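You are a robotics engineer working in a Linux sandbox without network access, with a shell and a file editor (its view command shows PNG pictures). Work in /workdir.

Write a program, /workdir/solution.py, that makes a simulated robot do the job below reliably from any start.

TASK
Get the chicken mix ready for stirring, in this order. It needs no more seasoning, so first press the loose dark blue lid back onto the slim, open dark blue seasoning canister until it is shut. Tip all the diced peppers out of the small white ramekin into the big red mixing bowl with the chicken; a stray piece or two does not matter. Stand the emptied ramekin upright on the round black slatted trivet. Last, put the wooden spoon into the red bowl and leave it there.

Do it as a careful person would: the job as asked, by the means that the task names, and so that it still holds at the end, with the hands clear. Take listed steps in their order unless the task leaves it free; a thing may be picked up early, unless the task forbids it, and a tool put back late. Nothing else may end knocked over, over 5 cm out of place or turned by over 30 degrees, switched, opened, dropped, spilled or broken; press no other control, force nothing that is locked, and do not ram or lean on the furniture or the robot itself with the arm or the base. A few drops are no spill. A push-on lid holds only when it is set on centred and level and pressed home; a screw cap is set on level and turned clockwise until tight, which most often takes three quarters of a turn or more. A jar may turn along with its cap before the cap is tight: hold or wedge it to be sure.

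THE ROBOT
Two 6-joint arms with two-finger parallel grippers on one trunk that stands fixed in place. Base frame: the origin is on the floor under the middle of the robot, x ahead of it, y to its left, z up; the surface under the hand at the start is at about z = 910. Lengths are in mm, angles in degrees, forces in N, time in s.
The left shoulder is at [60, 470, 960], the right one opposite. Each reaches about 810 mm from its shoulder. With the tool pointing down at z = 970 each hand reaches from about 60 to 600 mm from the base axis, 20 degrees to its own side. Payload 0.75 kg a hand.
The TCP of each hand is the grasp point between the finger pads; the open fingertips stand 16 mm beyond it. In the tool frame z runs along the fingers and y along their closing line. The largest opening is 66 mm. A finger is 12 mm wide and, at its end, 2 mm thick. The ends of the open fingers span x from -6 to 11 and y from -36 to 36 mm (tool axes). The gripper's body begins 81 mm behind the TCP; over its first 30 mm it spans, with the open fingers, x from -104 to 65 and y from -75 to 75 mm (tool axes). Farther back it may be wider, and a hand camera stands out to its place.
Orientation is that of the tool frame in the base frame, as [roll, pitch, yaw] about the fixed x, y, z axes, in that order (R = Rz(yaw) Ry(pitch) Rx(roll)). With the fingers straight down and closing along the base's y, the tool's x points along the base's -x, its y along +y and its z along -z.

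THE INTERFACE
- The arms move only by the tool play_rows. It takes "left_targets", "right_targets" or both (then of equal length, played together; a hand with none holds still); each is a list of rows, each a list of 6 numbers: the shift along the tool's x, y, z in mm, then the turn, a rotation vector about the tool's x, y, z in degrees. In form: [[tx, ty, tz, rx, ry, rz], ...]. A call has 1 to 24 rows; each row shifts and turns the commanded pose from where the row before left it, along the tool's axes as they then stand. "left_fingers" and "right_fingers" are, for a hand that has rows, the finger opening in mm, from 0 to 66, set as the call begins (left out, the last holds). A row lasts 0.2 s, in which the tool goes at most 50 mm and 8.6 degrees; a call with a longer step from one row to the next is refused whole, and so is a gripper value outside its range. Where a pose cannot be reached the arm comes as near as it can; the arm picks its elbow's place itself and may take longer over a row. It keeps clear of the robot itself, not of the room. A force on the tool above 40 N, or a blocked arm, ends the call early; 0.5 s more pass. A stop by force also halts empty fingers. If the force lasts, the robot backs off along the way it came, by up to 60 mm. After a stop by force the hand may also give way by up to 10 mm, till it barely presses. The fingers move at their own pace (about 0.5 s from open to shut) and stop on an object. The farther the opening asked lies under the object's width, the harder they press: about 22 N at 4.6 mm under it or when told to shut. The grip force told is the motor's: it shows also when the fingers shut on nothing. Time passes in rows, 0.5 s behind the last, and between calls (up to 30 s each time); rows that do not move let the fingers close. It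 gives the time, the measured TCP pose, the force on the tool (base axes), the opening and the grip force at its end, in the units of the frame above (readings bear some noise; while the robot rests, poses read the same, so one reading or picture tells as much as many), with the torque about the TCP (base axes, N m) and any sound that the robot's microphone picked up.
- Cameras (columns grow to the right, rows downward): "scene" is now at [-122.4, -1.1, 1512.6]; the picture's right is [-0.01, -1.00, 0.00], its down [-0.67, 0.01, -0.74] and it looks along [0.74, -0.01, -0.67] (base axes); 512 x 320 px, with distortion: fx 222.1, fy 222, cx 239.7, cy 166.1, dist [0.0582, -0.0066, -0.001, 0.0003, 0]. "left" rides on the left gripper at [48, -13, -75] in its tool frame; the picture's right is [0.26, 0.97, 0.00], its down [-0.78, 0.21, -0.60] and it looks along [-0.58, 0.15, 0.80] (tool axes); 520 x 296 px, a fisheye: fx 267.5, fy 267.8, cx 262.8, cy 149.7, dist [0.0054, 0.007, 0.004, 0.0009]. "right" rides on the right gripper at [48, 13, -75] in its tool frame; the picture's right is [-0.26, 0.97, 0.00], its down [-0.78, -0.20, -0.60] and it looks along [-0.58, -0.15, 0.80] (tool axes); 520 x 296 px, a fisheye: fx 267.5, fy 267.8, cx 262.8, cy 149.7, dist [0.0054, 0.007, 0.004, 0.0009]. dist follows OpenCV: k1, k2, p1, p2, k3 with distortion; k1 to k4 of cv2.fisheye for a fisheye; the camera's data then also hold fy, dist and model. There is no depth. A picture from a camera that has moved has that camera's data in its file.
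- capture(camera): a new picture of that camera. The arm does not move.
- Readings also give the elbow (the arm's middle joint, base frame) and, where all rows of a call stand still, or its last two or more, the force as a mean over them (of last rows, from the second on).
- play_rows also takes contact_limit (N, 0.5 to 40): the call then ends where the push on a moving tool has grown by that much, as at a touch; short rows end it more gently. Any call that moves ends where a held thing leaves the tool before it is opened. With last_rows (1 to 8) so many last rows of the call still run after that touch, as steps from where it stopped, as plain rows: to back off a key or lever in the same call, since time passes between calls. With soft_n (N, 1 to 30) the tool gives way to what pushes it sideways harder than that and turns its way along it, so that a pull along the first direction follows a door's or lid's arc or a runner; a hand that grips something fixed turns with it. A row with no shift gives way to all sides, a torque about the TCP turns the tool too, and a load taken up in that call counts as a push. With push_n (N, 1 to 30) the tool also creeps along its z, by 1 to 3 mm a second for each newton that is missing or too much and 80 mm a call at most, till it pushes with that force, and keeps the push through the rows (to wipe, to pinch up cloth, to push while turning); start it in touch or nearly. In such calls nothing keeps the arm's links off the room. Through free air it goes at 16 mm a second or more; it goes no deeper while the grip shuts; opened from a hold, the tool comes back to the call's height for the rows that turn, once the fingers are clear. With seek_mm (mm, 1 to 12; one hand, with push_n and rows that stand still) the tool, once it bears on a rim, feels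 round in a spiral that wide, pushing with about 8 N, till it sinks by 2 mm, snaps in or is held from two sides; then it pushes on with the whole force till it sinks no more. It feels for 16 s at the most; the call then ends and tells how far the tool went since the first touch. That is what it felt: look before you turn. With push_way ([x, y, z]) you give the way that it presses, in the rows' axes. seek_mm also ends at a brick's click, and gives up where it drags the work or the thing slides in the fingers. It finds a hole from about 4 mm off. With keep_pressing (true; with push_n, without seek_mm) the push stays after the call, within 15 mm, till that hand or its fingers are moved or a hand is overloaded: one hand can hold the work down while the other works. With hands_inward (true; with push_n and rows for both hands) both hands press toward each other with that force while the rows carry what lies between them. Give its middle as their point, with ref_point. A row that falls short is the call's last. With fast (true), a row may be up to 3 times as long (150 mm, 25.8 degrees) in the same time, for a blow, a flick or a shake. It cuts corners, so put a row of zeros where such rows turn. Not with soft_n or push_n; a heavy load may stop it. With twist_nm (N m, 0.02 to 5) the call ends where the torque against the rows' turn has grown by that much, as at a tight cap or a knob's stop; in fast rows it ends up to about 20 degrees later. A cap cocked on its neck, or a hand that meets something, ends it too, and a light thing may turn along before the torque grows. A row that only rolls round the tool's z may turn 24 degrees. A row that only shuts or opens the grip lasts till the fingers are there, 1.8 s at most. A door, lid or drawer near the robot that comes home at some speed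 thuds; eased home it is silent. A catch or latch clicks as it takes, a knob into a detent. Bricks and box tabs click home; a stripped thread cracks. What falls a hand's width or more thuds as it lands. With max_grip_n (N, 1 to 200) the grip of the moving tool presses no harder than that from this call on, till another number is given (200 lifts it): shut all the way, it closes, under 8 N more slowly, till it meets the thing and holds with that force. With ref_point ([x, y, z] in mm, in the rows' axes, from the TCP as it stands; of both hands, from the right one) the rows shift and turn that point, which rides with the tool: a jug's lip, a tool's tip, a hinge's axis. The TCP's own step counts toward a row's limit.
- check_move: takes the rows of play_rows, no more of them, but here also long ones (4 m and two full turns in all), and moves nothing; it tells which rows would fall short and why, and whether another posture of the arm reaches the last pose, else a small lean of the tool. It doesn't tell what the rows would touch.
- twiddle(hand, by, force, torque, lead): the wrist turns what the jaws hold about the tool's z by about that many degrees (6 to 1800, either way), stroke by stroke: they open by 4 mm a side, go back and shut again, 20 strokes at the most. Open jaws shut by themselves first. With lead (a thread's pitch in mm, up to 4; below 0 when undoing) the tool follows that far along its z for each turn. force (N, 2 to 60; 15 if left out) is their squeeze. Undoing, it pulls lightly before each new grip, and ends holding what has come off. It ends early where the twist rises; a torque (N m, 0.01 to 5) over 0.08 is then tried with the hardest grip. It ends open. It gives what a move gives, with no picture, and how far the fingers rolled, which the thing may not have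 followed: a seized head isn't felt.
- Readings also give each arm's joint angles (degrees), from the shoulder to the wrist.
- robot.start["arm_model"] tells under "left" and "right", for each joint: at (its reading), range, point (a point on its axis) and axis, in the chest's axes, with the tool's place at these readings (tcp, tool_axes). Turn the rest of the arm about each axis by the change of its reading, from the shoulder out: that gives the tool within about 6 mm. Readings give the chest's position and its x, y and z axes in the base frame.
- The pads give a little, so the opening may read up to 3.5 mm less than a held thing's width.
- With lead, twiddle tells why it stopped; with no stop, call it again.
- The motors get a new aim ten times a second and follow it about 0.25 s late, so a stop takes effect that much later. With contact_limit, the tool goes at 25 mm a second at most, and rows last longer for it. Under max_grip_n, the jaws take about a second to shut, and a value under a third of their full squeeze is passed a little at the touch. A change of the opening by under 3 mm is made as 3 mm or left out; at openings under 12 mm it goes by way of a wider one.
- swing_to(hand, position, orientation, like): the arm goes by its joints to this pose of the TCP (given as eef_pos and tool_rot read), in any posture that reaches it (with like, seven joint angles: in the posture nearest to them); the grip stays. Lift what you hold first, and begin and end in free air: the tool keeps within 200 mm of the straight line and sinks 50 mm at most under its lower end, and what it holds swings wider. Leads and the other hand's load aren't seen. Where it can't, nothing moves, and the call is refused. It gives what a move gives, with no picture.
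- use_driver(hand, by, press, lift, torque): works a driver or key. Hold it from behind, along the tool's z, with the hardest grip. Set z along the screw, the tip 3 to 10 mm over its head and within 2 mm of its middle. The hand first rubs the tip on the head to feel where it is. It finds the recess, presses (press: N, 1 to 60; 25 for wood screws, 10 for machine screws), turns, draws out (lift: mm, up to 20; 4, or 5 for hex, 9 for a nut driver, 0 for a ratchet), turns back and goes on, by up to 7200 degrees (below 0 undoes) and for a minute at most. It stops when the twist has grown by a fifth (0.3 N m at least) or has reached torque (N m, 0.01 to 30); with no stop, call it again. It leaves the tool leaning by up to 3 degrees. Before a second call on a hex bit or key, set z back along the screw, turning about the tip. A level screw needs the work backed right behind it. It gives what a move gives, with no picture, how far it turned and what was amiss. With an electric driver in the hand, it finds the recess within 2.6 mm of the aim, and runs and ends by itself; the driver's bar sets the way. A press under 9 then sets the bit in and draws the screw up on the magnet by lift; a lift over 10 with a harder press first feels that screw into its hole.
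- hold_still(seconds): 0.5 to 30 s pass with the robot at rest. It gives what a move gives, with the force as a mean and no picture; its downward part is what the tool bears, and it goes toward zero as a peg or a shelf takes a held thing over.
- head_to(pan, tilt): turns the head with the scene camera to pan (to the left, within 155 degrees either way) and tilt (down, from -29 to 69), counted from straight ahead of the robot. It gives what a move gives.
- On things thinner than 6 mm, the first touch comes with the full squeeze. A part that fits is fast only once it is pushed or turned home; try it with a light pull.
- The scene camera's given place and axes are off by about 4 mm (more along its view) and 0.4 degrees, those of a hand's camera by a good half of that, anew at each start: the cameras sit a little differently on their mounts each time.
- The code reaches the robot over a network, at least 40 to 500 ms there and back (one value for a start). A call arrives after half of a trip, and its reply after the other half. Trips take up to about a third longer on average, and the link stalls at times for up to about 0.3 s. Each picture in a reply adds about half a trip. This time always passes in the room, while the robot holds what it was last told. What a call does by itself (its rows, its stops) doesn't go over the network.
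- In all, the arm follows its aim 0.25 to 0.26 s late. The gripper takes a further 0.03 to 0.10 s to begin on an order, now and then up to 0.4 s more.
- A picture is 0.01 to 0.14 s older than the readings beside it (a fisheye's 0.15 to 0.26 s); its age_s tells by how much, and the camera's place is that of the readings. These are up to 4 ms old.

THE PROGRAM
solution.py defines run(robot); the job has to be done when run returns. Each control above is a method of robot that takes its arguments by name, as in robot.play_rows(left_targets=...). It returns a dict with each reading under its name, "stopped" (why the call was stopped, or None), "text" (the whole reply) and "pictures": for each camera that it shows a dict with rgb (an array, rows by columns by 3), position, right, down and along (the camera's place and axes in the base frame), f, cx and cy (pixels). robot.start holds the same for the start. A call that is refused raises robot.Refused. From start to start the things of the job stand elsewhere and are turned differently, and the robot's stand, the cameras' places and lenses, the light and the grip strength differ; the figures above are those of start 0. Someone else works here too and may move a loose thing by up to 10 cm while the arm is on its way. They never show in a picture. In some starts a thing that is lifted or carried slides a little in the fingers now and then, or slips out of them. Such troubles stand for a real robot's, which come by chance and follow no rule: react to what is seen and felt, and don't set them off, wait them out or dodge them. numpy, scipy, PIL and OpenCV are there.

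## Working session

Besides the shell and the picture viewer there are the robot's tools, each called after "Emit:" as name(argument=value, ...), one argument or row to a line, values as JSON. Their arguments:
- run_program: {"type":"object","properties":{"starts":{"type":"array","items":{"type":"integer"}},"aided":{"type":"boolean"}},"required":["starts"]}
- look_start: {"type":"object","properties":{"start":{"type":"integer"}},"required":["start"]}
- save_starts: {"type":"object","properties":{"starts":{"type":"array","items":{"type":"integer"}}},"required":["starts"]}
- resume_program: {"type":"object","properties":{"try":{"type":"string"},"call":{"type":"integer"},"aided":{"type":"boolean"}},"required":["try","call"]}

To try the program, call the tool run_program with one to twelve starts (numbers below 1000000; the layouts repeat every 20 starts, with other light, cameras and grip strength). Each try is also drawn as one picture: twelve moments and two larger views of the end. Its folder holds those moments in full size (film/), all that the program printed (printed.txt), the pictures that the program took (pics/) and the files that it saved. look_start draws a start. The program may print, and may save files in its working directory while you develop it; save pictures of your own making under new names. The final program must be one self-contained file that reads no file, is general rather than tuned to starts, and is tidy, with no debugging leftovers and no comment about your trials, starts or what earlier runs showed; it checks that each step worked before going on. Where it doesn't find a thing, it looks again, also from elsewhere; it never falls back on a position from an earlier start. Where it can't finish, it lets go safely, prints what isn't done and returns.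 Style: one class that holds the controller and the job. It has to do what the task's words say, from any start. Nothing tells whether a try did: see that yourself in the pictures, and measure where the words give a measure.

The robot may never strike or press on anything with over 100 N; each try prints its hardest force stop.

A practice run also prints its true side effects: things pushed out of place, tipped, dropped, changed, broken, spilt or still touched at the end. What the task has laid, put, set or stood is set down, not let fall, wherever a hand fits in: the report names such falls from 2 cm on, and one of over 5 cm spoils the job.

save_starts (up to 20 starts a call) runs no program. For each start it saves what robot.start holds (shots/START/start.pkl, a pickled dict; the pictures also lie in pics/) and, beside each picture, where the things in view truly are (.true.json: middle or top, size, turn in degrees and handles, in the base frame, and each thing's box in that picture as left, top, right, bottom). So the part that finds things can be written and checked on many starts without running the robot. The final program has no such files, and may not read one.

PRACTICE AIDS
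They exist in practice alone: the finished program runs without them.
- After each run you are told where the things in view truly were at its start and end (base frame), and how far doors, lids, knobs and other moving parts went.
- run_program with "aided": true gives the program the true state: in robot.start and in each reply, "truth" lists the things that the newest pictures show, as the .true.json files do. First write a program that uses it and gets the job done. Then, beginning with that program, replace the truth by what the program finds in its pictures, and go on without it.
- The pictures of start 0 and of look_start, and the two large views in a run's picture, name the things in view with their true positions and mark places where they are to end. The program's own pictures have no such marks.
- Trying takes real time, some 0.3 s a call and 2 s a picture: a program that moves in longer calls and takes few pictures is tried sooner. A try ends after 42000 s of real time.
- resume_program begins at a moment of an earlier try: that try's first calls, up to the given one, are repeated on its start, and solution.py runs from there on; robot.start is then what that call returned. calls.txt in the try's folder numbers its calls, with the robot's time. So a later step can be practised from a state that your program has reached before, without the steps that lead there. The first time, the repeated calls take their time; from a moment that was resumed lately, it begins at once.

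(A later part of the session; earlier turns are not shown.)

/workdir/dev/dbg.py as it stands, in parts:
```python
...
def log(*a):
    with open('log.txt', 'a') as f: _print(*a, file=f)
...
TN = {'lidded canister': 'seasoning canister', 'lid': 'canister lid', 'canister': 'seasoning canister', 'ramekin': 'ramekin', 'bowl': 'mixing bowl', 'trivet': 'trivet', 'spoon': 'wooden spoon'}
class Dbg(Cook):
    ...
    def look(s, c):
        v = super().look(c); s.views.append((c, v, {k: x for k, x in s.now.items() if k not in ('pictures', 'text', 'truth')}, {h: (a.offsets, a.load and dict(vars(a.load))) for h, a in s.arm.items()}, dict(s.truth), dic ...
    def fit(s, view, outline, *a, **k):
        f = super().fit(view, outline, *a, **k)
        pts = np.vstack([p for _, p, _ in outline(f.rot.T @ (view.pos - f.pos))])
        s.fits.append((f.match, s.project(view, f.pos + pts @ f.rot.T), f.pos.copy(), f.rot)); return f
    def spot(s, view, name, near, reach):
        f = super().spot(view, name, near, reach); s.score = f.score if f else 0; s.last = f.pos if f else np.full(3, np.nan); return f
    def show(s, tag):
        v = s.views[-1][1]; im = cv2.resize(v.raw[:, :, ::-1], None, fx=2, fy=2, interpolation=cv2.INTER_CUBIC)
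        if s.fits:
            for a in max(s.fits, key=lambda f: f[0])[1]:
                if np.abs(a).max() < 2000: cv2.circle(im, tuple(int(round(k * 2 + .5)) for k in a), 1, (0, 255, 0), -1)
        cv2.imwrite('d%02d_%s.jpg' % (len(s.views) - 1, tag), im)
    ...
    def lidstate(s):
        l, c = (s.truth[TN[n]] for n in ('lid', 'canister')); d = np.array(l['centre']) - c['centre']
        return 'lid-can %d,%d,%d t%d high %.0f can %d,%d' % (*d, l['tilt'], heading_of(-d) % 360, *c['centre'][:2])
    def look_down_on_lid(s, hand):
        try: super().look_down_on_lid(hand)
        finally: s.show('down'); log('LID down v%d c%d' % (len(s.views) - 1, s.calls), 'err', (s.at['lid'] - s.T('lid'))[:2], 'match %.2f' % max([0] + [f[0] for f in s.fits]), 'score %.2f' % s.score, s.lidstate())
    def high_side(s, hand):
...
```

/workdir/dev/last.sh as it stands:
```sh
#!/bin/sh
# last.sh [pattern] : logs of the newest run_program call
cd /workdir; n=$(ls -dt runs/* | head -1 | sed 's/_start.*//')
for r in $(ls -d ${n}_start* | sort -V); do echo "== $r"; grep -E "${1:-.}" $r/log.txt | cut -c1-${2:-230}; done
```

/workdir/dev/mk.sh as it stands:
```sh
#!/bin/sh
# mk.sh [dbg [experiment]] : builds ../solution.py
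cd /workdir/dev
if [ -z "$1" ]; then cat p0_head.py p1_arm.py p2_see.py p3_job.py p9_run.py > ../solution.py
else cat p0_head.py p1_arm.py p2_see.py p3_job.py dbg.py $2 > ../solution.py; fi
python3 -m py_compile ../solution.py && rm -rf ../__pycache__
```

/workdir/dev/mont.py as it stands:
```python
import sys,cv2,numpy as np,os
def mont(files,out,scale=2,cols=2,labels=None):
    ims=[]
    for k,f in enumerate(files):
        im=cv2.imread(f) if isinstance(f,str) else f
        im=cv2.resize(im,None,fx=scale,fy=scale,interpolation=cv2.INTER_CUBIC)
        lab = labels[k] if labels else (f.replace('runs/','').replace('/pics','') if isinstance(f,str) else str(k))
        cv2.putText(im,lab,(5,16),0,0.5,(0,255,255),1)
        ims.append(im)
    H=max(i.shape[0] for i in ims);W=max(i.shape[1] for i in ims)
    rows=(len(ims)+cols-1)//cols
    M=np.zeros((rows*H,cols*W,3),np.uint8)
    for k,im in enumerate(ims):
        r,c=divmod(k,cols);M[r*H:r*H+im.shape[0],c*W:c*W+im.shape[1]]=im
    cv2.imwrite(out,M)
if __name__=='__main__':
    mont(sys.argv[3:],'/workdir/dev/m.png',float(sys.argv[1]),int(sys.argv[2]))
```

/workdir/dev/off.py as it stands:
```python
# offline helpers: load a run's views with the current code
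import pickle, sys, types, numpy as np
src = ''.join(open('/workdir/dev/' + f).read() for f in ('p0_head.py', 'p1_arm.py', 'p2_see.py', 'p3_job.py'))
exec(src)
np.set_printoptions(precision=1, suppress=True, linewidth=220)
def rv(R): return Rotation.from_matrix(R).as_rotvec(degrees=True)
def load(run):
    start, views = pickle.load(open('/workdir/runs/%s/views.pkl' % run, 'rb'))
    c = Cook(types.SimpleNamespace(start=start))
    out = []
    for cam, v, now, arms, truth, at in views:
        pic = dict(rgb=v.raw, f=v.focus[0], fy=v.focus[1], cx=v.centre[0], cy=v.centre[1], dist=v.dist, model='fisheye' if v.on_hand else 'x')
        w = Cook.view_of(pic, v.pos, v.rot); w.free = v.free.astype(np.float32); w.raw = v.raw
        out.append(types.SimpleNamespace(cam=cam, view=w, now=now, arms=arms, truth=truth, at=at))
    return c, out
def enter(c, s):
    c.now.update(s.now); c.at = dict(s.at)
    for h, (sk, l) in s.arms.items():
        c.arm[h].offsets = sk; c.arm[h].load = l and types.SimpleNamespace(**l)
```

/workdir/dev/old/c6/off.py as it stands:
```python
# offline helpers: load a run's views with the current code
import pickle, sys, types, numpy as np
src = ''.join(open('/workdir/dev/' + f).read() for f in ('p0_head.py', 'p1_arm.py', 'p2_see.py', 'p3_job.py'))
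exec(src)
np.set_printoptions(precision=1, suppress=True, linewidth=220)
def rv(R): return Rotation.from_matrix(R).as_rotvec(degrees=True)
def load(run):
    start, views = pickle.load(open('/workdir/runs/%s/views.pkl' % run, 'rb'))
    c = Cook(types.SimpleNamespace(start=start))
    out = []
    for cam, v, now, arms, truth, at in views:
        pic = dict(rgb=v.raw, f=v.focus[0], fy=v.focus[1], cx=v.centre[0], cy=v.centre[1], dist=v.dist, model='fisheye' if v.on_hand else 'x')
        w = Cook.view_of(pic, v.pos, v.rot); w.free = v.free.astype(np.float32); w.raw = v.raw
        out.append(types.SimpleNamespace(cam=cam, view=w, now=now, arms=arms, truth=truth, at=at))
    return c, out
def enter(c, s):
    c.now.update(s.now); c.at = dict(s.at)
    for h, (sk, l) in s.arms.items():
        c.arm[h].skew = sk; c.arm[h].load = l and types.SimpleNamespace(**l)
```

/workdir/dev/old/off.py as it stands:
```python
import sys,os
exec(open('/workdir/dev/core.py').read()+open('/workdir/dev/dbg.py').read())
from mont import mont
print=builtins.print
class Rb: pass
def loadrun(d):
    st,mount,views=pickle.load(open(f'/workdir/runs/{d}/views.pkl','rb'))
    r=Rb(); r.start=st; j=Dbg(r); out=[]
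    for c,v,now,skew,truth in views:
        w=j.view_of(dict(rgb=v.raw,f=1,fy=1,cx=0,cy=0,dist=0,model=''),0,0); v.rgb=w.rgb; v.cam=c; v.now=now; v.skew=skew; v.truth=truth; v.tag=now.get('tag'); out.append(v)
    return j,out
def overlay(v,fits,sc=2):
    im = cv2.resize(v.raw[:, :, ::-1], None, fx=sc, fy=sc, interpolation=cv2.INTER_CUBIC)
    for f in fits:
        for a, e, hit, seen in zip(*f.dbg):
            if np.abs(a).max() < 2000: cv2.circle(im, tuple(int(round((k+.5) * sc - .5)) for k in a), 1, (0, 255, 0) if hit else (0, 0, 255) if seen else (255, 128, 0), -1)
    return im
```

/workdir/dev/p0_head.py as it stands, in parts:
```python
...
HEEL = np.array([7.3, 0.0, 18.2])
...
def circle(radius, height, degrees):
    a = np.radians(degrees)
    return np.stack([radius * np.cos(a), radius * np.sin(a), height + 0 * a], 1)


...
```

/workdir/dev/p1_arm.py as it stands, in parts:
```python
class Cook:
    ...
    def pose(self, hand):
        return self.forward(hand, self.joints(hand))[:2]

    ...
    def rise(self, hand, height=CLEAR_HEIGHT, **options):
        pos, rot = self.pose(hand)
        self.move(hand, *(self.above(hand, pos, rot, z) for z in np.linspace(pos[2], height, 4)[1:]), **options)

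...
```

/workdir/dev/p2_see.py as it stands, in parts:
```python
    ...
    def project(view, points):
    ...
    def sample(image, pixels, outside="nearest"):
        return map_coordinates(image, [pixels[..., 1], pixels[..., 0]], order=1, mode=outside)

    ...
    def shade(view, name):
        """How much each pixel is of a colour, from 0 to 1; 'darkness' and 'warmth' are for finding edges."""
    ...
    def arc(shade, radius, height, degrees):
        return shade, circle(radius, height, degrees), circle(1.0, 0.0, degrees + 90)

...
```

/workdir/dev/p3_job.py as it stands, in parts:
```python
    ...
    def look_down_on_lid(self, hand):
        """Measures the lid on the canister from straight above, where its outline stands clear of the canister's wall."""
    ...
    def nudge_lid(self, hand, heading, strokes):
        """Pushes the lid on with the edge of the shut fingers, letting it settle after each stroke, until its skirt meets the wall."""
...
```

```bash
cd /workdir; grep -h "LID down\|LETGO lid" runs/05[3-6]_start*/log.txt | sed 's/LID down//' | cut -c1-140 | head -120
```

```text
LETGO lid [389.0, -281.0, 1025.0] tilt 1 yaw -70.0 -> lid [389.0, -282.0, 1022.0] tilt 10 yaw -70.0
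 v18 c53 err [ 5.6 -1.9] match 0.50 score 0.78 lid-can -12,-2,57 t10 high 9 can 401,-280
 v19 c70 err [ 2.6 -3.8] match 0.35 score 0.86 lid-can 0,0,55 t0 high 180 can 412,-281
LETGO lid [484.0, -179.0, 1024.0] tilt 1 yaw -72.0 -> lid [484.0, -179.0, 1021.0] tilt 11 yaw -72.0
 v18 c54 err [  9.9 -11.6] match 0.62 score 0.89 lid-can -16,1,56 t11 high 356 can 500,-180
 v19 c70 err [  7.8 -12.7] match 1.00 score 0.99 lid-can 0,0,55 t0 high 180 can 503,-180
LETGO lid [433.0, -279.0, 1026.0] tilt 4 yaw -72.0 -> lid [432.0, -279.0, 1021.0] tilt 11 yaw -72.0
 v18 c57 err [  1.6 -12.2] match 0.62 score 0.87 lid-can -18,1,56 t11 high 357 can 450,-280
 v19 c74 err [ -0.1 -12.3] match 1.00 score 0.89 lid-can 0,0,55 t0 high 180 can 450,-280
LETGO lid [389.0, -277.0, 1024.0] tilt 0 yaw -82.0 -> lid [388.0, -277.0, 1021.0] tilt 9 yaw -82.0
 v19 c60 err [1.5 7.8] match 0.68 score 1.00 lid-can -12,3,56 t9 high 346 can 400,-280
 v20 c76 err [-0.1  8.6] match 0.99 score 0.59 lid-can 3,0,57 t5 high 180 can 400,-280
 v23 c96 err [1.3 8.3] match 1.00 score 0.69 lid-can 0,0,55 t0 high 180 can 400,-280
LETGO lid [388.0, -279.0, 1025.0] tilt 3 yaw -87.0 -> lid [388.0, -279.0, 1022.0] tilt 10 yaw -87.0
 v17 c57 err [5.5 3.5] match 0.64 score 0.98 lid-can -12,1,57 t10 high 355 can 400,-280
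 v18 c73 err [3.9 3.7] match 1.00 score 0.95 lid-can 0,0,55 t0 high 180 can 405,-280
LETGO lid [385.0, -230.0, 1025.0] tilt 0 yaw -72.0 -> lid [385.0, -230.0, 1022.0] tilt 11 yaw -73.0
 v17 c55 err [ 8.5 -9.6] match 0.63 score 0.76 lid-can -15,0,57 t11 high 0 can 400,-230
 v18 c71 err [ 7.7 -8.9] match 0.82 score 0.91 lid-can 1,0,55 t0 high 180 can 406,-230
LETGO lid [385.0, -280.0, 1027.0] tilt 6 yaw -72.0 -> lid [384.0, -280.0, 1021.0] tilt 11 yaw -73.0
 v17 c57 err [ 0.5 13.3] match 0.54 score 0.71 lid-can -16,0,56 t11 high 0 can 400,-280
 v18 c72 err [-1.1 13.5] match 1.00 score 0.83 lid-can 0,0,55 t0 high 180 can 399,-281
LETGO lid [232.0, -231.0, 918.0] tilt 7 yaw -92.0 -> lid [230.0, -231.0, 914.0] tilt 0 yaw -91.0
LETGO lid [382.0, -277.0, 1026.0] tilt 4 yaw -93.0 -> lid [382.0, -276.0, 1021.0] tilt 12 yaw -93.0
 v28 c92 err [0.7 1. ] match 0.59 score 0.98 lid-can -18,5,56 t12 high 344 can 400,-281
 v29 c108 err [-1.3  1.2] match 0.59 score 0.95 lid-can 0,0,55 t0 high 180 can 400,-281
LETGO lid [387.0, -230.0, 1024.0] tilt 1 yaw -67.0 -> lid [386.0, -230.0, 1022.0] tilt 10 yaw -67.0
 v17 c55 err [ 7.3 -5.4] match 0.66 score 0.79 lid-can -14,0,57 t10 high 0 can 400,-230
 v18 c71 err [ 5.  -7.2] match 0.76 score 0.94 lid-can 0,0,55 t0 high 180 can 404,-229
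LETGO lid [236.0, -226.0, 916.0] tilt 4 yaw -80.0 -> lid [236.0, -226.0, 914.0] tilt 0 yaw -80.0
LETGO lid [389.0, -278.0, 1024.0] tilt 0 yaw -78.0 -> lid [388.0, -278.0, 1022.0] tilt 9 yaw -78.0
 v25 c83 err [ 4.2 -4.2] match 0.67 score 1.00 lid-can -12,2,57 t9 high 351 can 400,-280
 v26 c99 err [ 1.9 -4.5] match 1.00 score 0.70 lid-can 2,1,57 t5 high 207 can 403,-282
 v29 c121 err [ 2.8 -5.3] match 0.91 score 0.87 lid-can 0,0,55 t0 high 180 can 396,-284
LETGO lid [236.0, -232.0, 917.0] tilt 6 yaw -106.0 -> lid [235.0, -232.0, 914.0] tilt 0 yaw -106.0
LETGO lid [387.0, -277.0, 1026.0] tilt 3 yaw -105.0 -> lid [386.0, -277.0, 1021.0] tilt 10 yaw -104.0
 v26 c85 err [-2.5  5.4] match 0.65 score 0.80 lid-can -14,3,56 t10 high 348 can 400,-280
 v27 c102 err [-4.6  4.6] match 0.74 score 1.00 lid-can 0,0,55 t0 high 180 can 400,-280
LETGO lid [234.0, -233.0, 918.0] tilt 7 yaw -94.0 -> lid [234.0, -233.0, 914.0] tilt 0 yaw -94.0
LETGO lid [388.0, -278.0, 1024.0] tilt 1 yaw -92.0 -> lid [387.0, -278.0, 1022.0] tilt 10 yaw -92.0
 v25 c83 err [ 2.4 -7.1] match 0.70 score 0.98 lid-can -13,2,57 t10 high 351 can 400,-280
 v26 c99 err [-0.2 -7.9] match 0.72 score 0.66 lid-can 6,3,57 t8 high 207 can 403,-282
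 v29 c121 err [ 0.3 -7.8] match 1.00 score 0.88 lid-can 1,0,55 t0 high 180 can 402,-283
LETGO lid [388.0, -278.0, 1024.0] tilt 0 yaw -80.0 -> lid [388.0, -278.0, 1022.0] tilt 10 yaw -80.0
 v16 c53 err [1.8 0.4] match 0.70 score 1.00 lid-can -12,2,57 t10 high 351 can 400,-280
 v17 c68 err [0.8 0.7] match 1.00 score 1.00 lid-can -1,0,55 t0 high 0 can 400,-280
LETGO lid [390.0, -330.0, 1024.0] tilt 1 yaw -85.0 -> lid [389.0, -329.0, 1022.0] tilt 10 yaw -85.0
 v17 c55 err [1.3 1.9] match 0.41 score 1.00 lid-can -11,1,57 t10 high 355 can 400,-330
 v18 c71 err [  1.  -93.1] match 0.00 score 0.00 lid-can -1,96,-51 t180 high 271 can 407,-333
LETGO lid [441.0, -328.0, 1023.0] tilt 2 yaw -88.0 -> lid [441.0, -328.0, 1022.0] tilt 9 yaw -88.0
 v16 c54 err [1.6 0.7] match 0.43 score 1.00 lid-can -9,2,57 t9 high 347 can 450,-330
 v17 c69 err [1.5 2.1] match 0.43 score 0.92 lid-can 7,-11,57 t10 high 122 can 454,-332
 v20 c90 err [0.2 2.5] match 1.00 score 0.91 lid-can 0,0,55 t0 high 180 can 454,-332
LETGO lid [390.0, -277.0, 1024.0] tilt 0 yaw -78.0 -> lid [389.0, -277.0, 1022.0] tilt 10 yaw -78.0
 v16 c58 err [ 3.4 -3.7] match 0.59 score 1.00 lid-can -11,3,57 t10 high 345 can 400,-280
 v17 c74 err [ 1.7 -4.2] match 0.67 score 0.72 lid-can 3,6,57 t8 high 243 can 403,-282
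 v20 c95 err [ 1.8 -3.6] match 1.00 score 0.91 lid-can 0,0,55 t0 high 180 can 403,-282
LETGO lid [387.0, -180.0, 1024.0] tilt 0 yaw -69.0 -> lid [386.0, -180.0, 1022.0] tilt 10 yaw -69.0
 v16 c54 err [ 2.9 -3.2] match 0.66 score 0.58 lid-can -14,0,57 t10 high 0 can 400,-180
 v17 c71 err [ 0.7 -3.1] match 0.99 score 0.97 lid-can 1,4,57 t7 high 256 can 402,-180
 v20 c93 err [ 1.1 -1.8] match 1.00 score 0.99 lid-can 0,0,55 t0 high 180 can 402,-181
LETGO lid [387.0, -277.0, 1027.0] tilt 3 yaw -80.0 -> lid [386.0, -277.0, 1021.0] tilt 10 yaw -80.0
 v16 c58 err [ 3.3 -6.9] match 0.62 score 1.00 lid-can -14,3,56 t10 high 348 can 400,-280
 v17 c74 err [ 0.4 -6.9] match 0.80 score 0.63 lid-can 5,4,57 t8 high 219 can 402,-282
 v21 c99 err [ 27.3 -28.6] match 0.03 score 0.47 lid-can -116,111,-51 t180 high 316 can 401,-282
 v24 c126 err [19.9 -9. ] match 0.05 score 0.45 lid-can -116,111,-51 t180 high 316 can 401,-282
 v25 c139 err [23.2 -4.2] match 0.10 score 0.49 lid-can -116,111,-51 t180 high 316 can 401,-282
 v28 c164 err [18.8 -0.1] match 0.08 score 0.48 lid-can -116,111,-51 t180 high 316 can 401,-282
 v29 c177 err [21.6 -1.3] match 0.07 score 0.51 lid-can -116,111,-51 t180 high 316 can 401,-282
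 v32 c204 err [19.  -3.7] match 0.04 score 0.49 lid-can -116,111,-51 t180 high 316 can 401,-282
 v33 c218 err [21.8 -2. ] match 0.08 score 0.51 lid-can -116,111,-51 t180 high 316 can 401,-282
 v36 c245 err [20.6 -2. ] match 0.05 score 0.51 lid-can -116,111,-51 t180 high 316 can 401,-282
 v37 c258 err [22.4  0.1] match 0.11 score 0.51 lid-can -116,111,-51 t180 high 316 can 401,-282
 v40 c285 err [18.4 -2.5] match 0.03 score 0.50 lid-can -116,111,-51 t180 high 316 can 401,-282
LETGO lid [263.0, -273.0, 1025.0] tilt 122 yaw 150.0 -> lid [263.0, -273.0, 1025.0] tilt 122 yaw 150.0
LETGO lid [388.0, -180.0, 1025.0] tilt 3 yaw -81.0 -> lid [387.0, -181.0, 1022.0] tilt 10 yaw -81.0
 v16 c53 err [ 4.4 -1.7] match 0.67 score 0.86 lid-can -13,-1,57 t10 high 4 can 400,-180
 v17 c68 err [ 1.  -2.2] match 0.99 score 0.77 lid-can 4,0,57 t6 high 180 can 402,-177
 v20 c90 err [ 2.9 -1.7] match 0.96 score 1.00 lid-can -4,-3,57 t7 high 37 can 396,-176
 v23 c111 err [ 2.7 -2.4] match 0.86 score 0.92 lid-can 0,0,55 t0 high 180 can 397,-174
LETGO lid [240.0, -234.0, 918.0] tilt 7 yaw -82.0 -> lid [239.0, -234.0, 914.0] tilt 0 yaw -81.0
LETGO lid [240.0, -234.0, 917.0] tilt 6 yaw -86.0 -> lid [240.0, -234.0, 914.0] tilt 0 yaw -86.0
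LETGO lid [241.0, -231.0, 918.0] tilt 8 yaw -87.0 -> lid [240.0, -231.0, 914.0] tilt 0 yaw -87.0
LETGO lid [384.0, -277.0, 1026.0] tilt 1 yaw -78.0 -> lid [384.0, -277.0, 1021.0] tilt 11 yaw -78.0
 v17 c53 err [1.6 1.8] match 0.46 score 1.00 lid-can -16,3,56 t11 high 349 can 400,-280
 v18 c70 err [-0.1  1. ] match 0.52 score 0.88 lid-can 0,0,55 t0 high 180 can 400,-280
```

```bash
cd /workdir; cat dev/e7.py; sed -n 54,72p runs/056_start14/calls.txt; python3 dev/mont.py 0.5 2 runs/056_start14/d17_down.jpg runs/056_start14/d18_down.jpg runs/056_start20/d16_down.jpg runs/056_start20/d17_down.jpg
```

```text
class E(Resumed, Dbg):
    origin = '044_start0'
    def run(s):
        s.put_lid_on()
    def take_lid(s, hand):
        super().take_lid(hand); pos, rot = s.pose(hand)
        s.move(hand, (pos + 12 * Z, rot), (pos + 40 * X + 22 * Z, rot), step=10); s.check_load(hand); raise RuntimeError('end')
EXP = E
54 67.7 s play_rows
55 67.7 s capture
56 69.0 s play_rows
57 73.1 s swing_to
58 74.0 s play_rows
59 75.6 s play_rows
60 78.8 s play_rows
61 79.7 s play_rows
62 80.5 s play_rows
63 83.5 s play_rows
64 84.4 s play_rows
65 85.2 s play_rows
66 87.8 s play_rows
67 89.3 s play_rows
68 91.1 s play_rows
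69 95.2 s swing_to
70 96.5 s play_rows
71 96.5 s capture
72 97.7 s play_rows
```

View /workdir/dev/m.png

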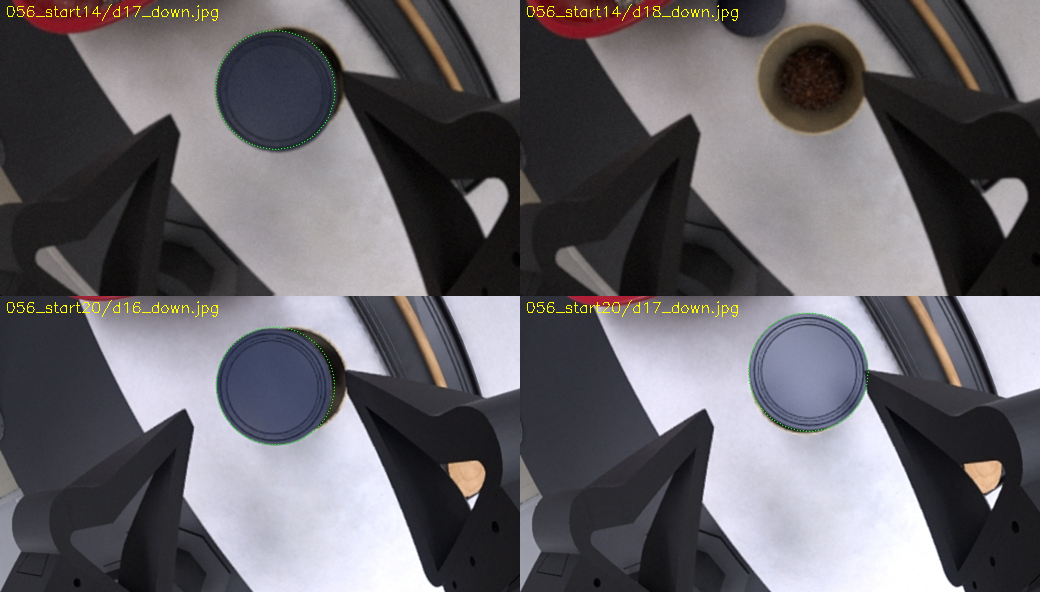

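```bash
cd /workdir/dev; cat > e11.py <<'EOF'
class E(Resumed, Dbg):
    origin = '056_start14'; view = 17; heading = 0.0; strokes = (12, 18, 21)
    def play(s, hand, aims, *a, **k):
        super().play(hand, aims, *a, **k)
        if s.watch:
            s.look(hand); s.fits = []; s.show('n'); p, R = s.pose(hand)
            log('  v%d heel' % (len(s.views) - 1), p + R @ HEEL - s.at['lid'], s.lidstate(), s.truth[TN['canister']]['tilt'])
    def run(s):
        s.watch = False
        _, views = pickle.load(open('/workdir/runs/%s/views.pkl' % s.origin, 'rb'))
        c, v, now, arms, truth, at = views[s.view]
        for h in arms: s.arm[h].offsets = arms[h][0]
        s.at = dict(at); s.edge = 220
        s.look_down_on_lid('right')
        s.watch = True
        s.nudge_lid('right', s.heading, s.strokes)
        s.rise('right')
EXP = E
EOF
./mk.sh dbg e11.py
```

```text
(no output)
```

Emit:
resume_program(
  try="056_start14",
  call=55,
  aided=true,
)

```text
start 14: the program ran to its end; ended at 95 s after 29 calls; force stops 0; side effects: none; picture: runs/058_start14/film.png
truly, at the start (base frame, mm): seasoning canister middle [400.0, -330.0, 965.0], turned -90.0 degrees; ramekin middle [360.0, 140.0, 939.0], turned -90.0 degrees; mixing bowl middle [400.0, -100.0, 966.0], turned -90.0 degrees; trivet middle [340.0, 310.0, 919.0], turned -90.0 degrees; wooden spoon middle [537.0, -395.0, 922.0], turned -89.0 degrees; canister lid middle [340.0, -430.0, 914.0], turned -90.0 degrees; spoon rest middle [537.0, -385.0, 917.0], turned -89.0 degrees; top worktop unit drawer middle [458.0, 320.0, 780.0], slid to 0.0 (shut 0.0, open 475.0)
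truly, at the end (base frame, mm): seasoning canister middle [406.0, -329.0, 965.0], turned -91.0 degrees; ramekin middle [360.0, 140.0, 939.0], turned -90.0 degrees; mixing bowl middle [400.0, -100.0, 966.0], turned -90.0 degrees; trivet middle [340.0, 310.0, 919.0], turned -90.0 degrees; wooden spoon middle [537.0, -395.0, 922.0], turned -89.0 degrees; canister lid middle [406.0, -329.0, 1020.0], turned -82.0 degrees; spoon rest middle [537.0, -385.0, 917.0], turned -89.0 degrees; top worktop unit drawer middle [458.0, 320.0, 780.0], slid to 0.0 (shut 0.0, open 475.0)
truly, parts that move: top worktop unit drawer slides from 0 (shut) to 475 (open) mm: 0 at the start, 0 to 0 on the way, 0 at the end; right pan cupboard door turns from 0 (shut) to 108 (open) degrees: 0 at the start, 0 to 0 on the way, 0 at the end; left pan cupboard door turns from 0 (shut) to 108 (open) degrees: 0 at the start, 0 to 0 on the way, 0 at the end
```

```bash
cd /workdir; dev/last.sh
```

```text
== runs/058_start14
 choose 248.04033631847574 [ 13. -11.  99.  18.  80. 123.]
 travel      c3 t=71 pos [ 381.6 -334.7 1094.5] lead [-2.2  1.4  6.8] F [12.7  1.4  6.6] w 66.1 g 0.1 q [ 13 -11  98  18  80 124]
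LID down v0 c4 err [1.6 0.9] match 0.70 score 1.00 lid-can -11,1,57 t10 high 355 can 400,-330
 choose  [  33.  -19.  109.   -8.   77. -146.]
  v1 heel [-3.2  6.  88.6] lid-can -11,1,57 t10 high 355 can 400,-330 0
  v2 heel [-47.9   0.6  38.1] lid-can -11,1,57 t10 high 355 can 400,-330 0
 travel      c9 t=77 pos [ 330.9 -327.4 1070.2] lead [-2.4 -1.1  0.4] F [10.4  5.2  6.3] w 0.0 g 16.2 q [  33  -18  109   -8   77 -146]
  v3 heel [-48.   -0.5  -6.3] lid-can -11,1,57 t10 high 355 can 400,-330 0
  v4 heel [-47.7   0.1  -8.4] lid-can -11,1,57 t10 high 355 can 400,-330 0
  v5 heel [-22.8   0.1  -6. ] lid-can 2,1,54 t2 high 207 can 401,-330 2
  v6 heel [-38.2   0.7  -8. ] lid-can 0,0,55 t0 high 180 can 400,-330 0
  v7 heel [-16.7   0.9  -6. ] lid-can 2,0,55 t2 high 180 can 407,-329 2
  v8 heel [-33.1  -0.8  -7.5] lid-can 0,0,55 t0 high 180 can 405,-330 0
  v9 heel [-33.4  -0.4  -7.7] lid-can 0,0,55 t0 high 180 can 405,-330 0
  v10 heel [-13.8  -0.   -5.7] lid-can 3,0,54 t3 high 180 can 409,-328 3
  v11 heel [-29.9  -0.8  -6.4] lid-can 0,0,55 t0 high 180 can 406,-329 0
  v12 heel [-30.1  -1.2  88.2] lid-can 0,0,55 t0 high 180 can 406,-329 0
END t=95 calls 29 lid [406.0, -329.0, 1020.0] tilt 0 yaw -82.0 canister [406.0, -329.0, 965.0] tilt 0 yaw -91.0 ramekin [360.0, 140.0, 939.0] tilt 0 yaw -90.0 bowl [400.0, -100.0, 966.0] tilt 0 yaw -90.0 trivet [340.0, 310.0, 919.
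```

```bash
cd /workdir; python3 dev/mont.py 0.6 2 runs/058_start14/d0[2456]_n.jpg
```

```text
(no output)
```

View /workdir/dev/m.png

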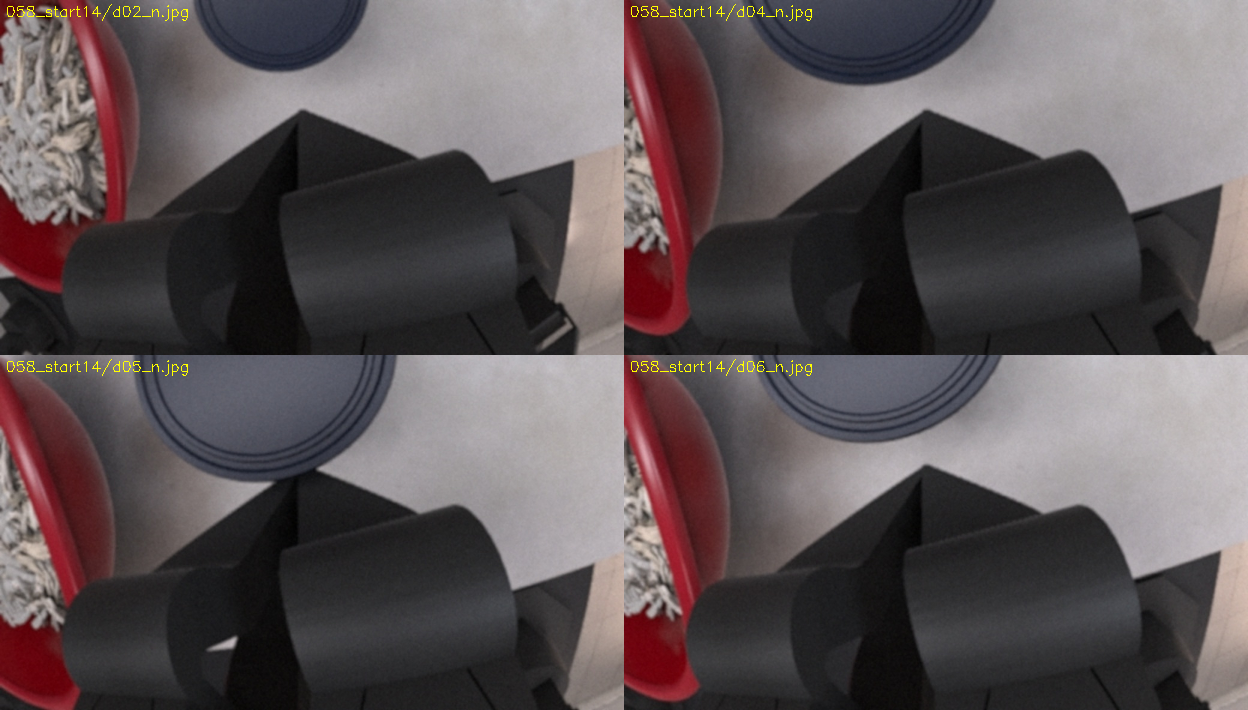

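```bash
cd /workdir/dev; cat > t_cres.py <<'EOF'
exec(open('off.py').read())
import glob, os, re
items = []
for d in sorted(glob.glob('/workdir/runs/05[3-6]_start*')):
    if not os.path.exists(d + '/views.pkl'): continue
    idx = [int(os.path.basename(f)[1:].split('_')[0]) for f in sorted(glob.glob(d + '/d*_down.jpg'))]
    if not idx: continue
    c, V = load(os.path.basename(d))
    for i in idx:
        s = V[i]; l, k = s.truth['canister lid'], s.truth['seasoning canister']
        items.append((os.path.basename(d), i, s.view, s.at, np.array(l['centre']) - k['centre'], l['tilt']))
pickle.dump(items, open('downs.pkl', 'wb')); print(len(items))
EOF
python3 t_cres.py
cat > t_cres2.py <<'EOF'
exec(open('off.py').read())
c, _ = load('056_start14')
items = pickle.load(open('downs.pkl', 'rb'))
around = np.arange(0, 360, 3.0)
ims = []
for run, i, view, at, d, tilt in items:
    c.shade(view, 'blue'); view.shades['coolness'] = -view.shades['warmth']
    last = at['lid']
    seen = c.spot(view, 'lid', last, 130)
    if not seen: print(run, i, 'none'); continue
    ray = seen.pos + 7 * Z - view.pos
    top = view.pos + ray * (last[2] + 7 - view.pos[2]) / ray[2]
    f = c.fit(view, lambda eye: [c.arc('coolness', 34.7, -2.0, around)], top, np.eye(3), [4, 4, 8, 2, 2, 0.01])
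    shifts = np.array([*product(np.arange(-24, 24.1, 0.75), np.arange(-24, 24.1, 0.75), (-5.5,))])
    ring = shifts[:, None] + circle(31.8, 0, around)
    out = np.hypot(ring[..., 0], ring[..., 1]) > 34.7
    sc = (c.sample(c.shade(view, 'wood'), c.project(view, f.pos + ring)) * out).sum(1)
    b = sc.argmax(); top_ = sc > 0.9 * sc.max(); e = -shifts[top_].mean(0)
    print(run, i, 'true', d[:2], 't', tilt, 'match %.2f' % f.match, 'dz %.1f' % (f.pos[2] - top[2]), 'brass %.1f of %d' % (sc[b], out[b].sum()), 'est', e[:2], 'err', (e - d)[:2] if sc[b] > 5 else '')
EOF
python3 t_cres2.py
```

```text
51
054_start8 18 true [-12.  -2.] t 10 match 0.80 dz -6.2 brass 37.8 of 53 est [-8.8 -1.2] err [3.2 0.8]
054_start8 19 true [0. 0.] t 0 match 0.98 dz -8.2 brass 0.1 of 76 est [-23.6  23.2] err 
055_start15 18 true [-16.   1.] t 11 match 0.64 dz -1.0 brass 33.7 of 53 est [-10.4   0.4] err [ 5.6 -0.6]
055_start15 19 true [0. 0.] t 0 match 1.00 dz -1.9 brass 0.0 of 77 est [nan nan] err 
055_start16 18 true [-18.   1.] t 11 match 0.69 dz -0.7 brass 36.7 of 62 est [-15.2   1.1] err [2.8 0.1]
055_start16 19 true [0. 0.] t 0 match 0.96 dz -0.8 brass 0.0 of 77 est [nan nan] err 
055_start3 19 true [-12.   3.] t 9 match 0.88 dz -0.8 brass 40.3 of 54 est [-10.1   2.6] err [ 1.9 -0.4]
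055_start3 20 true [3. 0.] t 5 match 1.00 dz 0.5 brass 0.0 of 77 est [nan nan] err 
055_start3 23 true [0. 0.] t 0 match 1.00 dz -1.5 brass 0.0 of 77 est [nan nan] err 
055_start4 17 true [-12.   1.] t 10 match 0.84 dz -0.2 brass 43.9 of 56 est [-10.1   1.1] err [1.9 0.1]
055_start4 18 true [0. 0.] t 0 match 0.99 dz -0.8 brass 0.0 of 71 est [-19.9  16.9] err 
055_start5 17 true [-15.   0.] t 11 match 0.66 dz -1.2 brass 43.3 of 59 est [-12.   -0.4] err [ 3.  -0.4]
055_start5 18 true [1. 0.] t 0 match 1.00 dz -3.1 brass 0.0 of 77 est [nan nan] err 
055_start6 17 true [-16.   0.] t 11 match 0.67 dz -0.5 brass 50.1 of 59 est [-12.5  -0.7] err [ 3.5 -0.7]
055_start6 18 true [0. 0.] t 0 match 0.99 dz -2.0 brass 0.2 of 77 est [-23.2  23.2] err 
055_start7 28 true [-18.   5.] t 12 match 0.58 dz -3.7 brass 50.9 of 62 est [-14.6   3.8] err [ 3.4 -1.2]
055_start7 29 true [0. 0.] t 0 match 1.00 dz -3.8 brass 0.0 of 77 est [nan nan] err 
055_start9 17 true [-14.   0.] t 10 match 0.72 dz -1.7 brass 41.2 of 56 est [-11.4   0.5] err [2.6 0.5]
055_start9 18 true [0. 0.] t 0 match 1.00 dz -3.3 brass 0.0 of 77 est [nan nan] err 
056_start10 25 true [-12.   2.] t 9 match 0.93 dz -1.6 brass 42.6 of 55 est [-10.1   1.9] err [ 1.9 -0.1]
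056_start10 26 true [2. 1.] t 5 match 1.00 dz -1.5 brass 0.0 of 77 est [nan nan] err 
056_start10 29 true [0. 0.] t 0 match 0.99 dz -2.4 brass 0.0 of 77 est [nan nan] err 
056_start12 25 true [-13.   2.] t 10 match 0.80 dz -2.7 brass 36.6 of 57 est [-10.8   2. ] err [2.2 0. ]
056_start12 26 true [6. 3.] t 8 match 0.88 dz -0.5 brass 17.3 of 39 est [4.5 2.6] err [-1.5 -0.4]
056_start12 29 true [1. 0.] t 0 match 0.97 dz -2.4 brass 0.0 of 74 est [-23.2  17.2] err 
056_start13 16 true [-12.   2.] t 10 match 0.89 dz -0.3 brass 25.8 of 54 est [-8.3  0.3] err [ 3.7 -1.7]
056_start13 17 true [-1.  0.] t 0 match 1.00 dz -1.2 brass 0.0 of 77 est [nan nan] err 
056_start14 17 true [-11.   1.] t 10 match 0.85 dz 2.7 brass 32.2 of 51 est [-8.1 -0.2] err [ 2.9 -1.2]
056_start14 18 none
056_start17 16 true [-9.  2.] t 9 match 0.88 dz 0.8 brass 34.5 of 49 est [-7.   1.6] err [ 2.  -0.4]
056_start17 17 true [  7. -11.] t 10 match 0.90 dz 1.8 brass 45.3 of 56 est [ 5.5 -9.6] err [-1.5  1.4]
056_start17 20 true [0. 0.] t 0 match 0.95 dz -3.9 brass 0.0 of 66 est [-16.7   4.7] err 
056_start18 16 true [-11.   3.] t 10 match 0.96 dz 0.4 brass 36.6 of 53 est [-9.   2.6] err [ 2.  -0.4]
056_start18 17 true [3. 6.] t 8 match 0.87 dz 0.6 brass 14.2 of 39 est [2.6 4.5] err [-0.4 -1.5]
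056_start18 20 true [0. 0.] t 0 match 1.00 dz -1.7 brass 0.0 of 77 est [nan nan] err 
056_start20 16 true [-14.   3.] t 10 match 0.87 dz -1.6 brass 24.5 of 58 est [-12.    2.6] err [ 2.  -0.4]
056_start20 17 true [5. 4.] t 8 match 0.91 dz 0.1 brass 4.8 of 41 est [4.2 3. ] err 
056_start20 21 true [-116.  111.] t 180 match 0.03 dz -0.7 brass 0.6 of 77 est [-24.  -23.2] err 
056_start20 24 true [-116.  111.] t 180 match 0.01 dz -0.2 brass 0.8 of 68 est [  1.8 -23.4] err 
056_start20 25 true [-116.  111.] t 180 match 0.03 dz 0.8 brass 0.4 of 75 est [-22.9 -20.6] err 
056_start20 28 true [-116.  111.] t 180 match 0.02 dz -2.0 brass 0.4 of 17 est [-1.  -5.5] err 
056_start20 29 true [-116.  111.] t 180 match 0.03 dz -0.5 brass 0.4 of 67 est [-18.   -9.8] err 
056_start20 32 true [-116.  111.] t 180 match 0.02 dz -0.6 brass 0.9 of 77 est [-24. -24.] err 
056_start20 33 true [-116.  111.] t 180 match 0.04 dz 0.7 brass 1.3 of 77 est [-23.2 -18.6] err 
056_start20 36 true [-116.  111.] t 180 match 0.03 dz 1.4 brass 0.7 of 69 est [-23.2   2.2] err 
056_start20 37 true [-116.  111.] t 180 match 0.03 dz -1.2 brass 0.3 of 70 est [-16.2 -11.2] err 
056_start20 40 true [-116.  111.] t 180 match 0.03 dz -1.0 brass 0.3 of 70 est [-22.3  -3. ] err 
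056_start22 16 true [-13.  -1.] t 10 match 0.82 dz -1.6 brass 37.3 of 56 est [-10.1  -0.4] err [2.9 0.6]
056_start22 17 true [4. 0.] t 6 match 0.99 dz -0.7 brass 0.0 of 77 est [nan nan] err 
056_start22 20 true [-4. -3.] t 7 match 0.98 dz -1.4 brass 0.3 of 37 est [-3.  -3.8] err 
056_start22 23 true [0. 0.] t 0 match 1.00 dz -2.5 brass 0.0 of 77 est [nan nan] err /workdir/dev/t_cres2.py:18: RuntimeWarning: Mean of empty slice.
  b = sc.argmax(); top_ = sc > 0.9 * sc.max(); e = -shifts[top_].mean(0)
numpy/_core/_methods.py:136: RuntimeWarning: invalid value encountered in divide
  ret = um.true_divide(
```

```bash
cd /workdir; python3 - <<'EOF'
import glob,re
for d in sorted(glob.glob('runs/05[4-6]_start*')):
    L=open(d+'/log.txt').read().split('\n')
    for i,l in enumerate(L):
        if l.startswith(' grip 0') and ' load' in L[i+1]+L[i+2] and 'lid [' in (L[i+1]+L[i+2]):
            n=L[i+1] if ' load' in L[i+1] else L[i+2]
            if ' lid ' not in n[:20]: continue
            s=[x for x in L[:i] if x.startswith(' sight')][-1]
            ins=[x for x in L[:i] if x.startswith(' inside')][-1].split()[3]
            print(d[5:], 'in',ins,'err',re.search(r'err (\[.*?\])',s).group(1),'z',re.search(r'pos (\[.*?\])',l).group(1).split()[-1], re.search(r'F \[.*g [\d.]+',l).group(0), '|', re.search(r'lid (\[.*?\])',n).group(1), re.search(r'w [\d.]+',n).group(0), re.search(r'tilt \d+ yaw \S+',n).group(0))
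EOF
```

```text
054_start8 in 16.0 err [-0.9  7.1 -0.8] z 918.1] F [-3.4  9.8 -0.4] w 7.6 g 28.8 | [-5.   0.9 43. ] w 5.8 tilt 2 yaw -82.0
055_start15 in 15.0 err [ 3.8 -1.5 -0.4] z 921.8] F [ 0.9  2.  -3.6] w 7.5 g 30.7 | [-5.4  2.4 40.4] w 5.9 tilt 2 yaw -84.0
055_start16 in 13.0 err [ 0.5 -1.6  0. ] z 920.8] F [-1.5  9.1 -5. ] w 7.6 g 33.6 | [-6.2  1.8 41.6] w 5.7 tilt 2 yaw -83.0
055_start3 in 16.0 err [2.3 9.8 0.3] z 919.2] F [-1.2 -3.9  0.4] w 7.8 g 26.7 | [-6.1  1.5 42.8] w 6.0 tilt 1 yaw -84.0
055_start4 in 14.0 err [ 7.2 -0.6  0.5] z 920.3] F [ 1.  -3.9  0. ] w 7.6 g 33.1 | [-5.1  2.6 42.7] w 6.1 tilt 1 yaw -89.0
055_start5 in 15.0 err [ 7.1 -2.4  0.4] z 921.6] F [-0.3  7.9 -5. ] w 7.6 g 26.0 | [-5.1 -0.7 41. ] w 6.0 tilt 2 yaw -84.0
055_start6 in 17.0 err [-0.1 10.9  1.7] z 922.5] F [ 1.6 -1.3 -0.1] w 7.5 g 33.1 | [-4.6  2.7 41.4] w 4.9 tilt 16 yaw -85.0
055_start7 in 15.0 err [-0.6  5.4 -1.1] z 919.2] F [-4.   7.9 -4.8] w 7.9 g 28.8 | [-4.3  3.  41.1] w 4.8 tilt 38 yaw -92.0
055_start7 in 10.0 err [ 1.1  2.4 -0.9] z 919.6] F [ 2.  -9.8  7. ] w 7.7 g 28.9 | [-3.7  2.9 41.7] w 5.1 tilt 14 yaw -93.0
055_start9 in 13.0 err [ 6.3  0.2 -0.6] z 918.9] F [-1.4 10.9  0.2] w 7.8 g 19.4 | [-5.1 -0.2 41.7] w 6.5 tilt 1 yaw -79.0
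056_start10 in 15.0 err [4.6 3.  1.5] z 920.4] F [0.  1.1 0.2] w 7.8 g 20.1 | [-4.7  3.1 42.6] w 5.5 tilt 28 yaw -84.0
056_start10 in 16.0 err [5.2 1.9 1.4] z 920.5] F [-2.1  9.2 -0.4] w 7.8 g 20.0 | [-3.9  2.3 41.9] w 6.2 tilt 1 yaw -80.0
056_start11 in 18.0 err [-3.   9.4  1. ] z 920.8] F [-3.1 10.8 -0.1] w 7.7 g 30.1 | [-4.5  1.8 41.3] w 6.1 tilt 2 yaw -99.0
056_start11 in 15.0 err [-2.5  8.5  0.7] z 921.5] F [-3.4 10.9 -4.7] w 7.7 g 29.2 | [-4.6 -0.1 40.2] w 5.9 tilt 1 yaw -106.0
056_start12 in 13.0 err [-0.2  0.3 -0.7] z 919.6] F [ 1.4 -3.6  0.4] w 7.6 g 32.9 | [-4.1  2.8 40.7] w 5.3 tilt 34 yaw -92.0
056_start12 in 14.0 err [-0.1 -0.8 -1. ] z 919.1] F [-1.6 11.2  0.5] w 7.6 g 32.8 | [-4.4 -0.4 40.9] w 6.0 tilt 1 yaw -94.0
056_start13 in 16.0 err [-1.5  1.2 -0.3] z 919.8] F [-0.6 -2.1 -0.4] w 7.6 g 33.5 | [-3.5  2.4 43.3] w 5.9 tilt 1 yaw -82.0
056_start14 in 16.0 err [-2.2  7.3  2.7] z 922.2] F [ 2.  -8.8  5.9] w 8.1 g 21.3 | [-4.1  2.9 41.8] w 6.3 tilt 0 yaw -87.0
056_start17 in 15.0 err [5.9 4.8 3.6] z 924.7] F [ 0.1  0.9 -0.9] w 7.3 g 32.7 | [-5.4  2.7 41.9] w 6.0 tilt 1 yaw -89.0
056_start18 in 18.0 err [3.5 0.9 2. ] z 922.5] F [0.7 2.7 7.4] w 7.7 g 33.5 | [-4.5  1.5 41.4] w 5.8 tilt 2 yaw -80.0
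056_start19 in 13.0 err [ 2.1  2.2 -0.1] z 918.8] F [-0.6  5.  -0.2] w 7.8 g 32.7 | [-4.5  2.8 41.9] w 6.0 tilt 1 yaw -81.0
056_start20 in 14.0 err [ 0.1  0.9 -0.4] z ] F [-0.3  8.4 -0.7] w 7.7 g 23.0 | [-3.   1.8 42.3] w 5.9 tilt 1 yaw -82.0
056_start20 in 10.0 err [ 0.8 -0.2 -0.6] z 917.9] F [-1.7  7.8 -2.3] w 5.9 g 23.0 | [-4.3  3.2 41. ] w 5.9 tilt 163 yaw 129.0
056_start22 in 17.0 err [1.  4.2 0.2] z 920.2] F [0.5 1.8 0.4] w 7.4 g 32.4 | [-5.4  0.4 41.1] w 6.1 tilt 1 yaw -93.0
056_start26 in 19.0 err [5.5 6.6 5.5] z 924.5] F [ 1.7 -4.   0.2] w 7.9 g 33.0 | [-5.2  2.6 42.8] w 6.0 tilt 1 yaw -81.0
056_start26 in 19.0 err [4.4 5.4 3.9] z 923.9] F [-3.   5.3  0.5] w 7.7 g 33.1 | [-4.3  3.  41.4] w 4.6 tilt 36 yaw -88.0
056_start26 in 20.0 err [3.7 4.3 4. ] z 924.8] F [ 0.4  3.  -0.5] w 7.6 g 33.1 | [-4.5  2.6 42.9] w 6.0 tilt 0 yaw -87.0
056_start27 in 19.0 err [-0.8  8.   3.5] z ] F [-3.2  9.  -0.3] w 7.6 g 32.7 | [-3.7  2.9 41.9] w 6.0 tilt 1 yaw -80.0
```

```bash
cd /workdir; grep -E "canister |STOP|PRINT" runs/056_start26/log.txt | grep -v "^survey" | cut -c1-200 | head -24; ls runs/056_start26/*canister*; python3 dev/mont.py 0.6 2 runs/056_start26/d13_canister.jpg runs/056_start26/d14_canister.jpg runs/056_start14/d13_canister.jpg runs/056_start14/d14_canister.jpg
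```

```text
STEP shut the canister c0
   STOP 8 play_rows stopped in row 17 (right hand): the force on the tool passed its limit at 40 N (the readin
PRINT could not shut the canister: stopped in row 17 (right hand): the force on the tool passed its limit at 40 N (the readings are from after the stop); the commanded pose is now the measured one
 load v12 lid [-5.2  2.6 42.8] tilt [-0.9 -0.8] at [ 289.8 -230.3  972.7] w 6.0 g 33.1 match 0.74/10 | true lid [285.0, -237.0, 963.0] tilt 1 yaw -81.0 canister [400.0, -280.0, 965.0] tilt 0 yaw -90.0
 load v13 lid [-5.2  2.6 42.7] tilt [ 0.2 -0.3] at [ 377.4 -275.9 1083.8] w 6.0 g 33.2 match 0.95/1 | true lid [372.0, -281.0, 1071.0] tilt 1 yaw -79.0 canister [400.0, -280.0, 965.0] tilt 0 yaw -90.0
 sight v13 canister [ 409.2 -279.   917.5] err [9.2 1.  7.5] off [ 0.5 -0.6 -0.3  1.3 -1.3 -2. ] score 0.73 match 0.80/8
 load v14 lid [-5.3  2.5 42.8] tilt [0.2 0.4] at [ 399.1 -277.1 1056.9] w 6.0 g 33.2 match 1.00/1 | true lid [393.0, -281.0, 1047.0] tilt 1 yaw -79.0 canister [400.0, -280.0, 965.0] tilt 0 yaw -90.0
 sight v14 canister [ 409.2 -279.   917.5] err [9.2 1.  7.5] off [ 0.5 -0.6 -0.3  1.3 -1.3 -2. ] score 0.00 match 0.50/2
PRINT could not shut the canister: the canister can't be made out
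 load v23 lid [-4.3  3.  41.4] tilt [0.3 0.2] at [ 289.6 -229.4  971.5] w 4.6 g 33.4 match 0.31/10 | true lid [283.0, -233.0, 943.0] tilt 36 yaw -88.0 canister [400.0, -280.0, 965.0] tilt 0 yaw -90.0
PRINT could not shut the canister: the lid hangs askew in the fingers
 load v32 lid [-4.5  2.6 42.9] tilt [-0.5 -0.1] at [ 288.9 -229.4  973.1] w 6.0 g 33.3 match 0.82/10 | true lid [285.0, -235.0, 964.0] tilt 0 yaw -87.0 canister [400.0, -280.0, 965.0] tilt 0 yaw -90.0
 load v33 lid [-4.5  2.6 42.6] tilt [-0.1 -0.2] at [ 377.3 -275.6 1086.5] w 6.0 g 33.1 match 0.97/1 | true lid [374.0, -280.0, 1077.0] tilt 0 yaw -85.0 canister [400.0, -280.0, 965.0] tilt 0 yaw -90.0
 sight v33 canister [ 409.1 -278.6  915.4] err [9.1 1.4 5.4] off [ 1.  -0.9  0.4  1.4 -1.5 -1.7] score 0.76 match 0.86/8
 load v34 lid [-4.5  2.6 42.2] tilt [0.3 0.3] at [ 399.  -276.9 1055.6] w 6.0 g 33.3 match 0.94/1 | true lid [397.0, -282.0, 1048.0] tilt 1 yaw -85.0 canister [400.0, -280.0, 965.0] tilt 0 yaw -90.0
 sight v34 canister [ 409.1 -278.6  915.4] err [9.1 1.4 5.4] off [ 1.  -0.9  0.4  1.4 -1.5 -1.7] score 0.00 match 0.55/2
PRINT could not shut the canister: the canister can't be made out
PRINT not done: shut the canister; tip the peppers into the bowl; stand the ramekin on the trivet; put the spoon into the bowl
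END t=140 calls 114 lid [240.0, -231.0, 914.0] tilt 0 yaw -87.0 canister [400.0, -280.0, 965.0] tilt 0 yaw -90.0 ramekin [360.0, 190.0, 939.0] tilt 0 yaw -90.0 bowl [400.0, -50.0, 966.0] tilt 0 yaw -9
runs/056_start26/d13_canister.jpg
runs/056_start26/d14_canister.jpg
runs/056_start26/d33_canister.jpg
runs/056_start26/d34_canister.jpg
```

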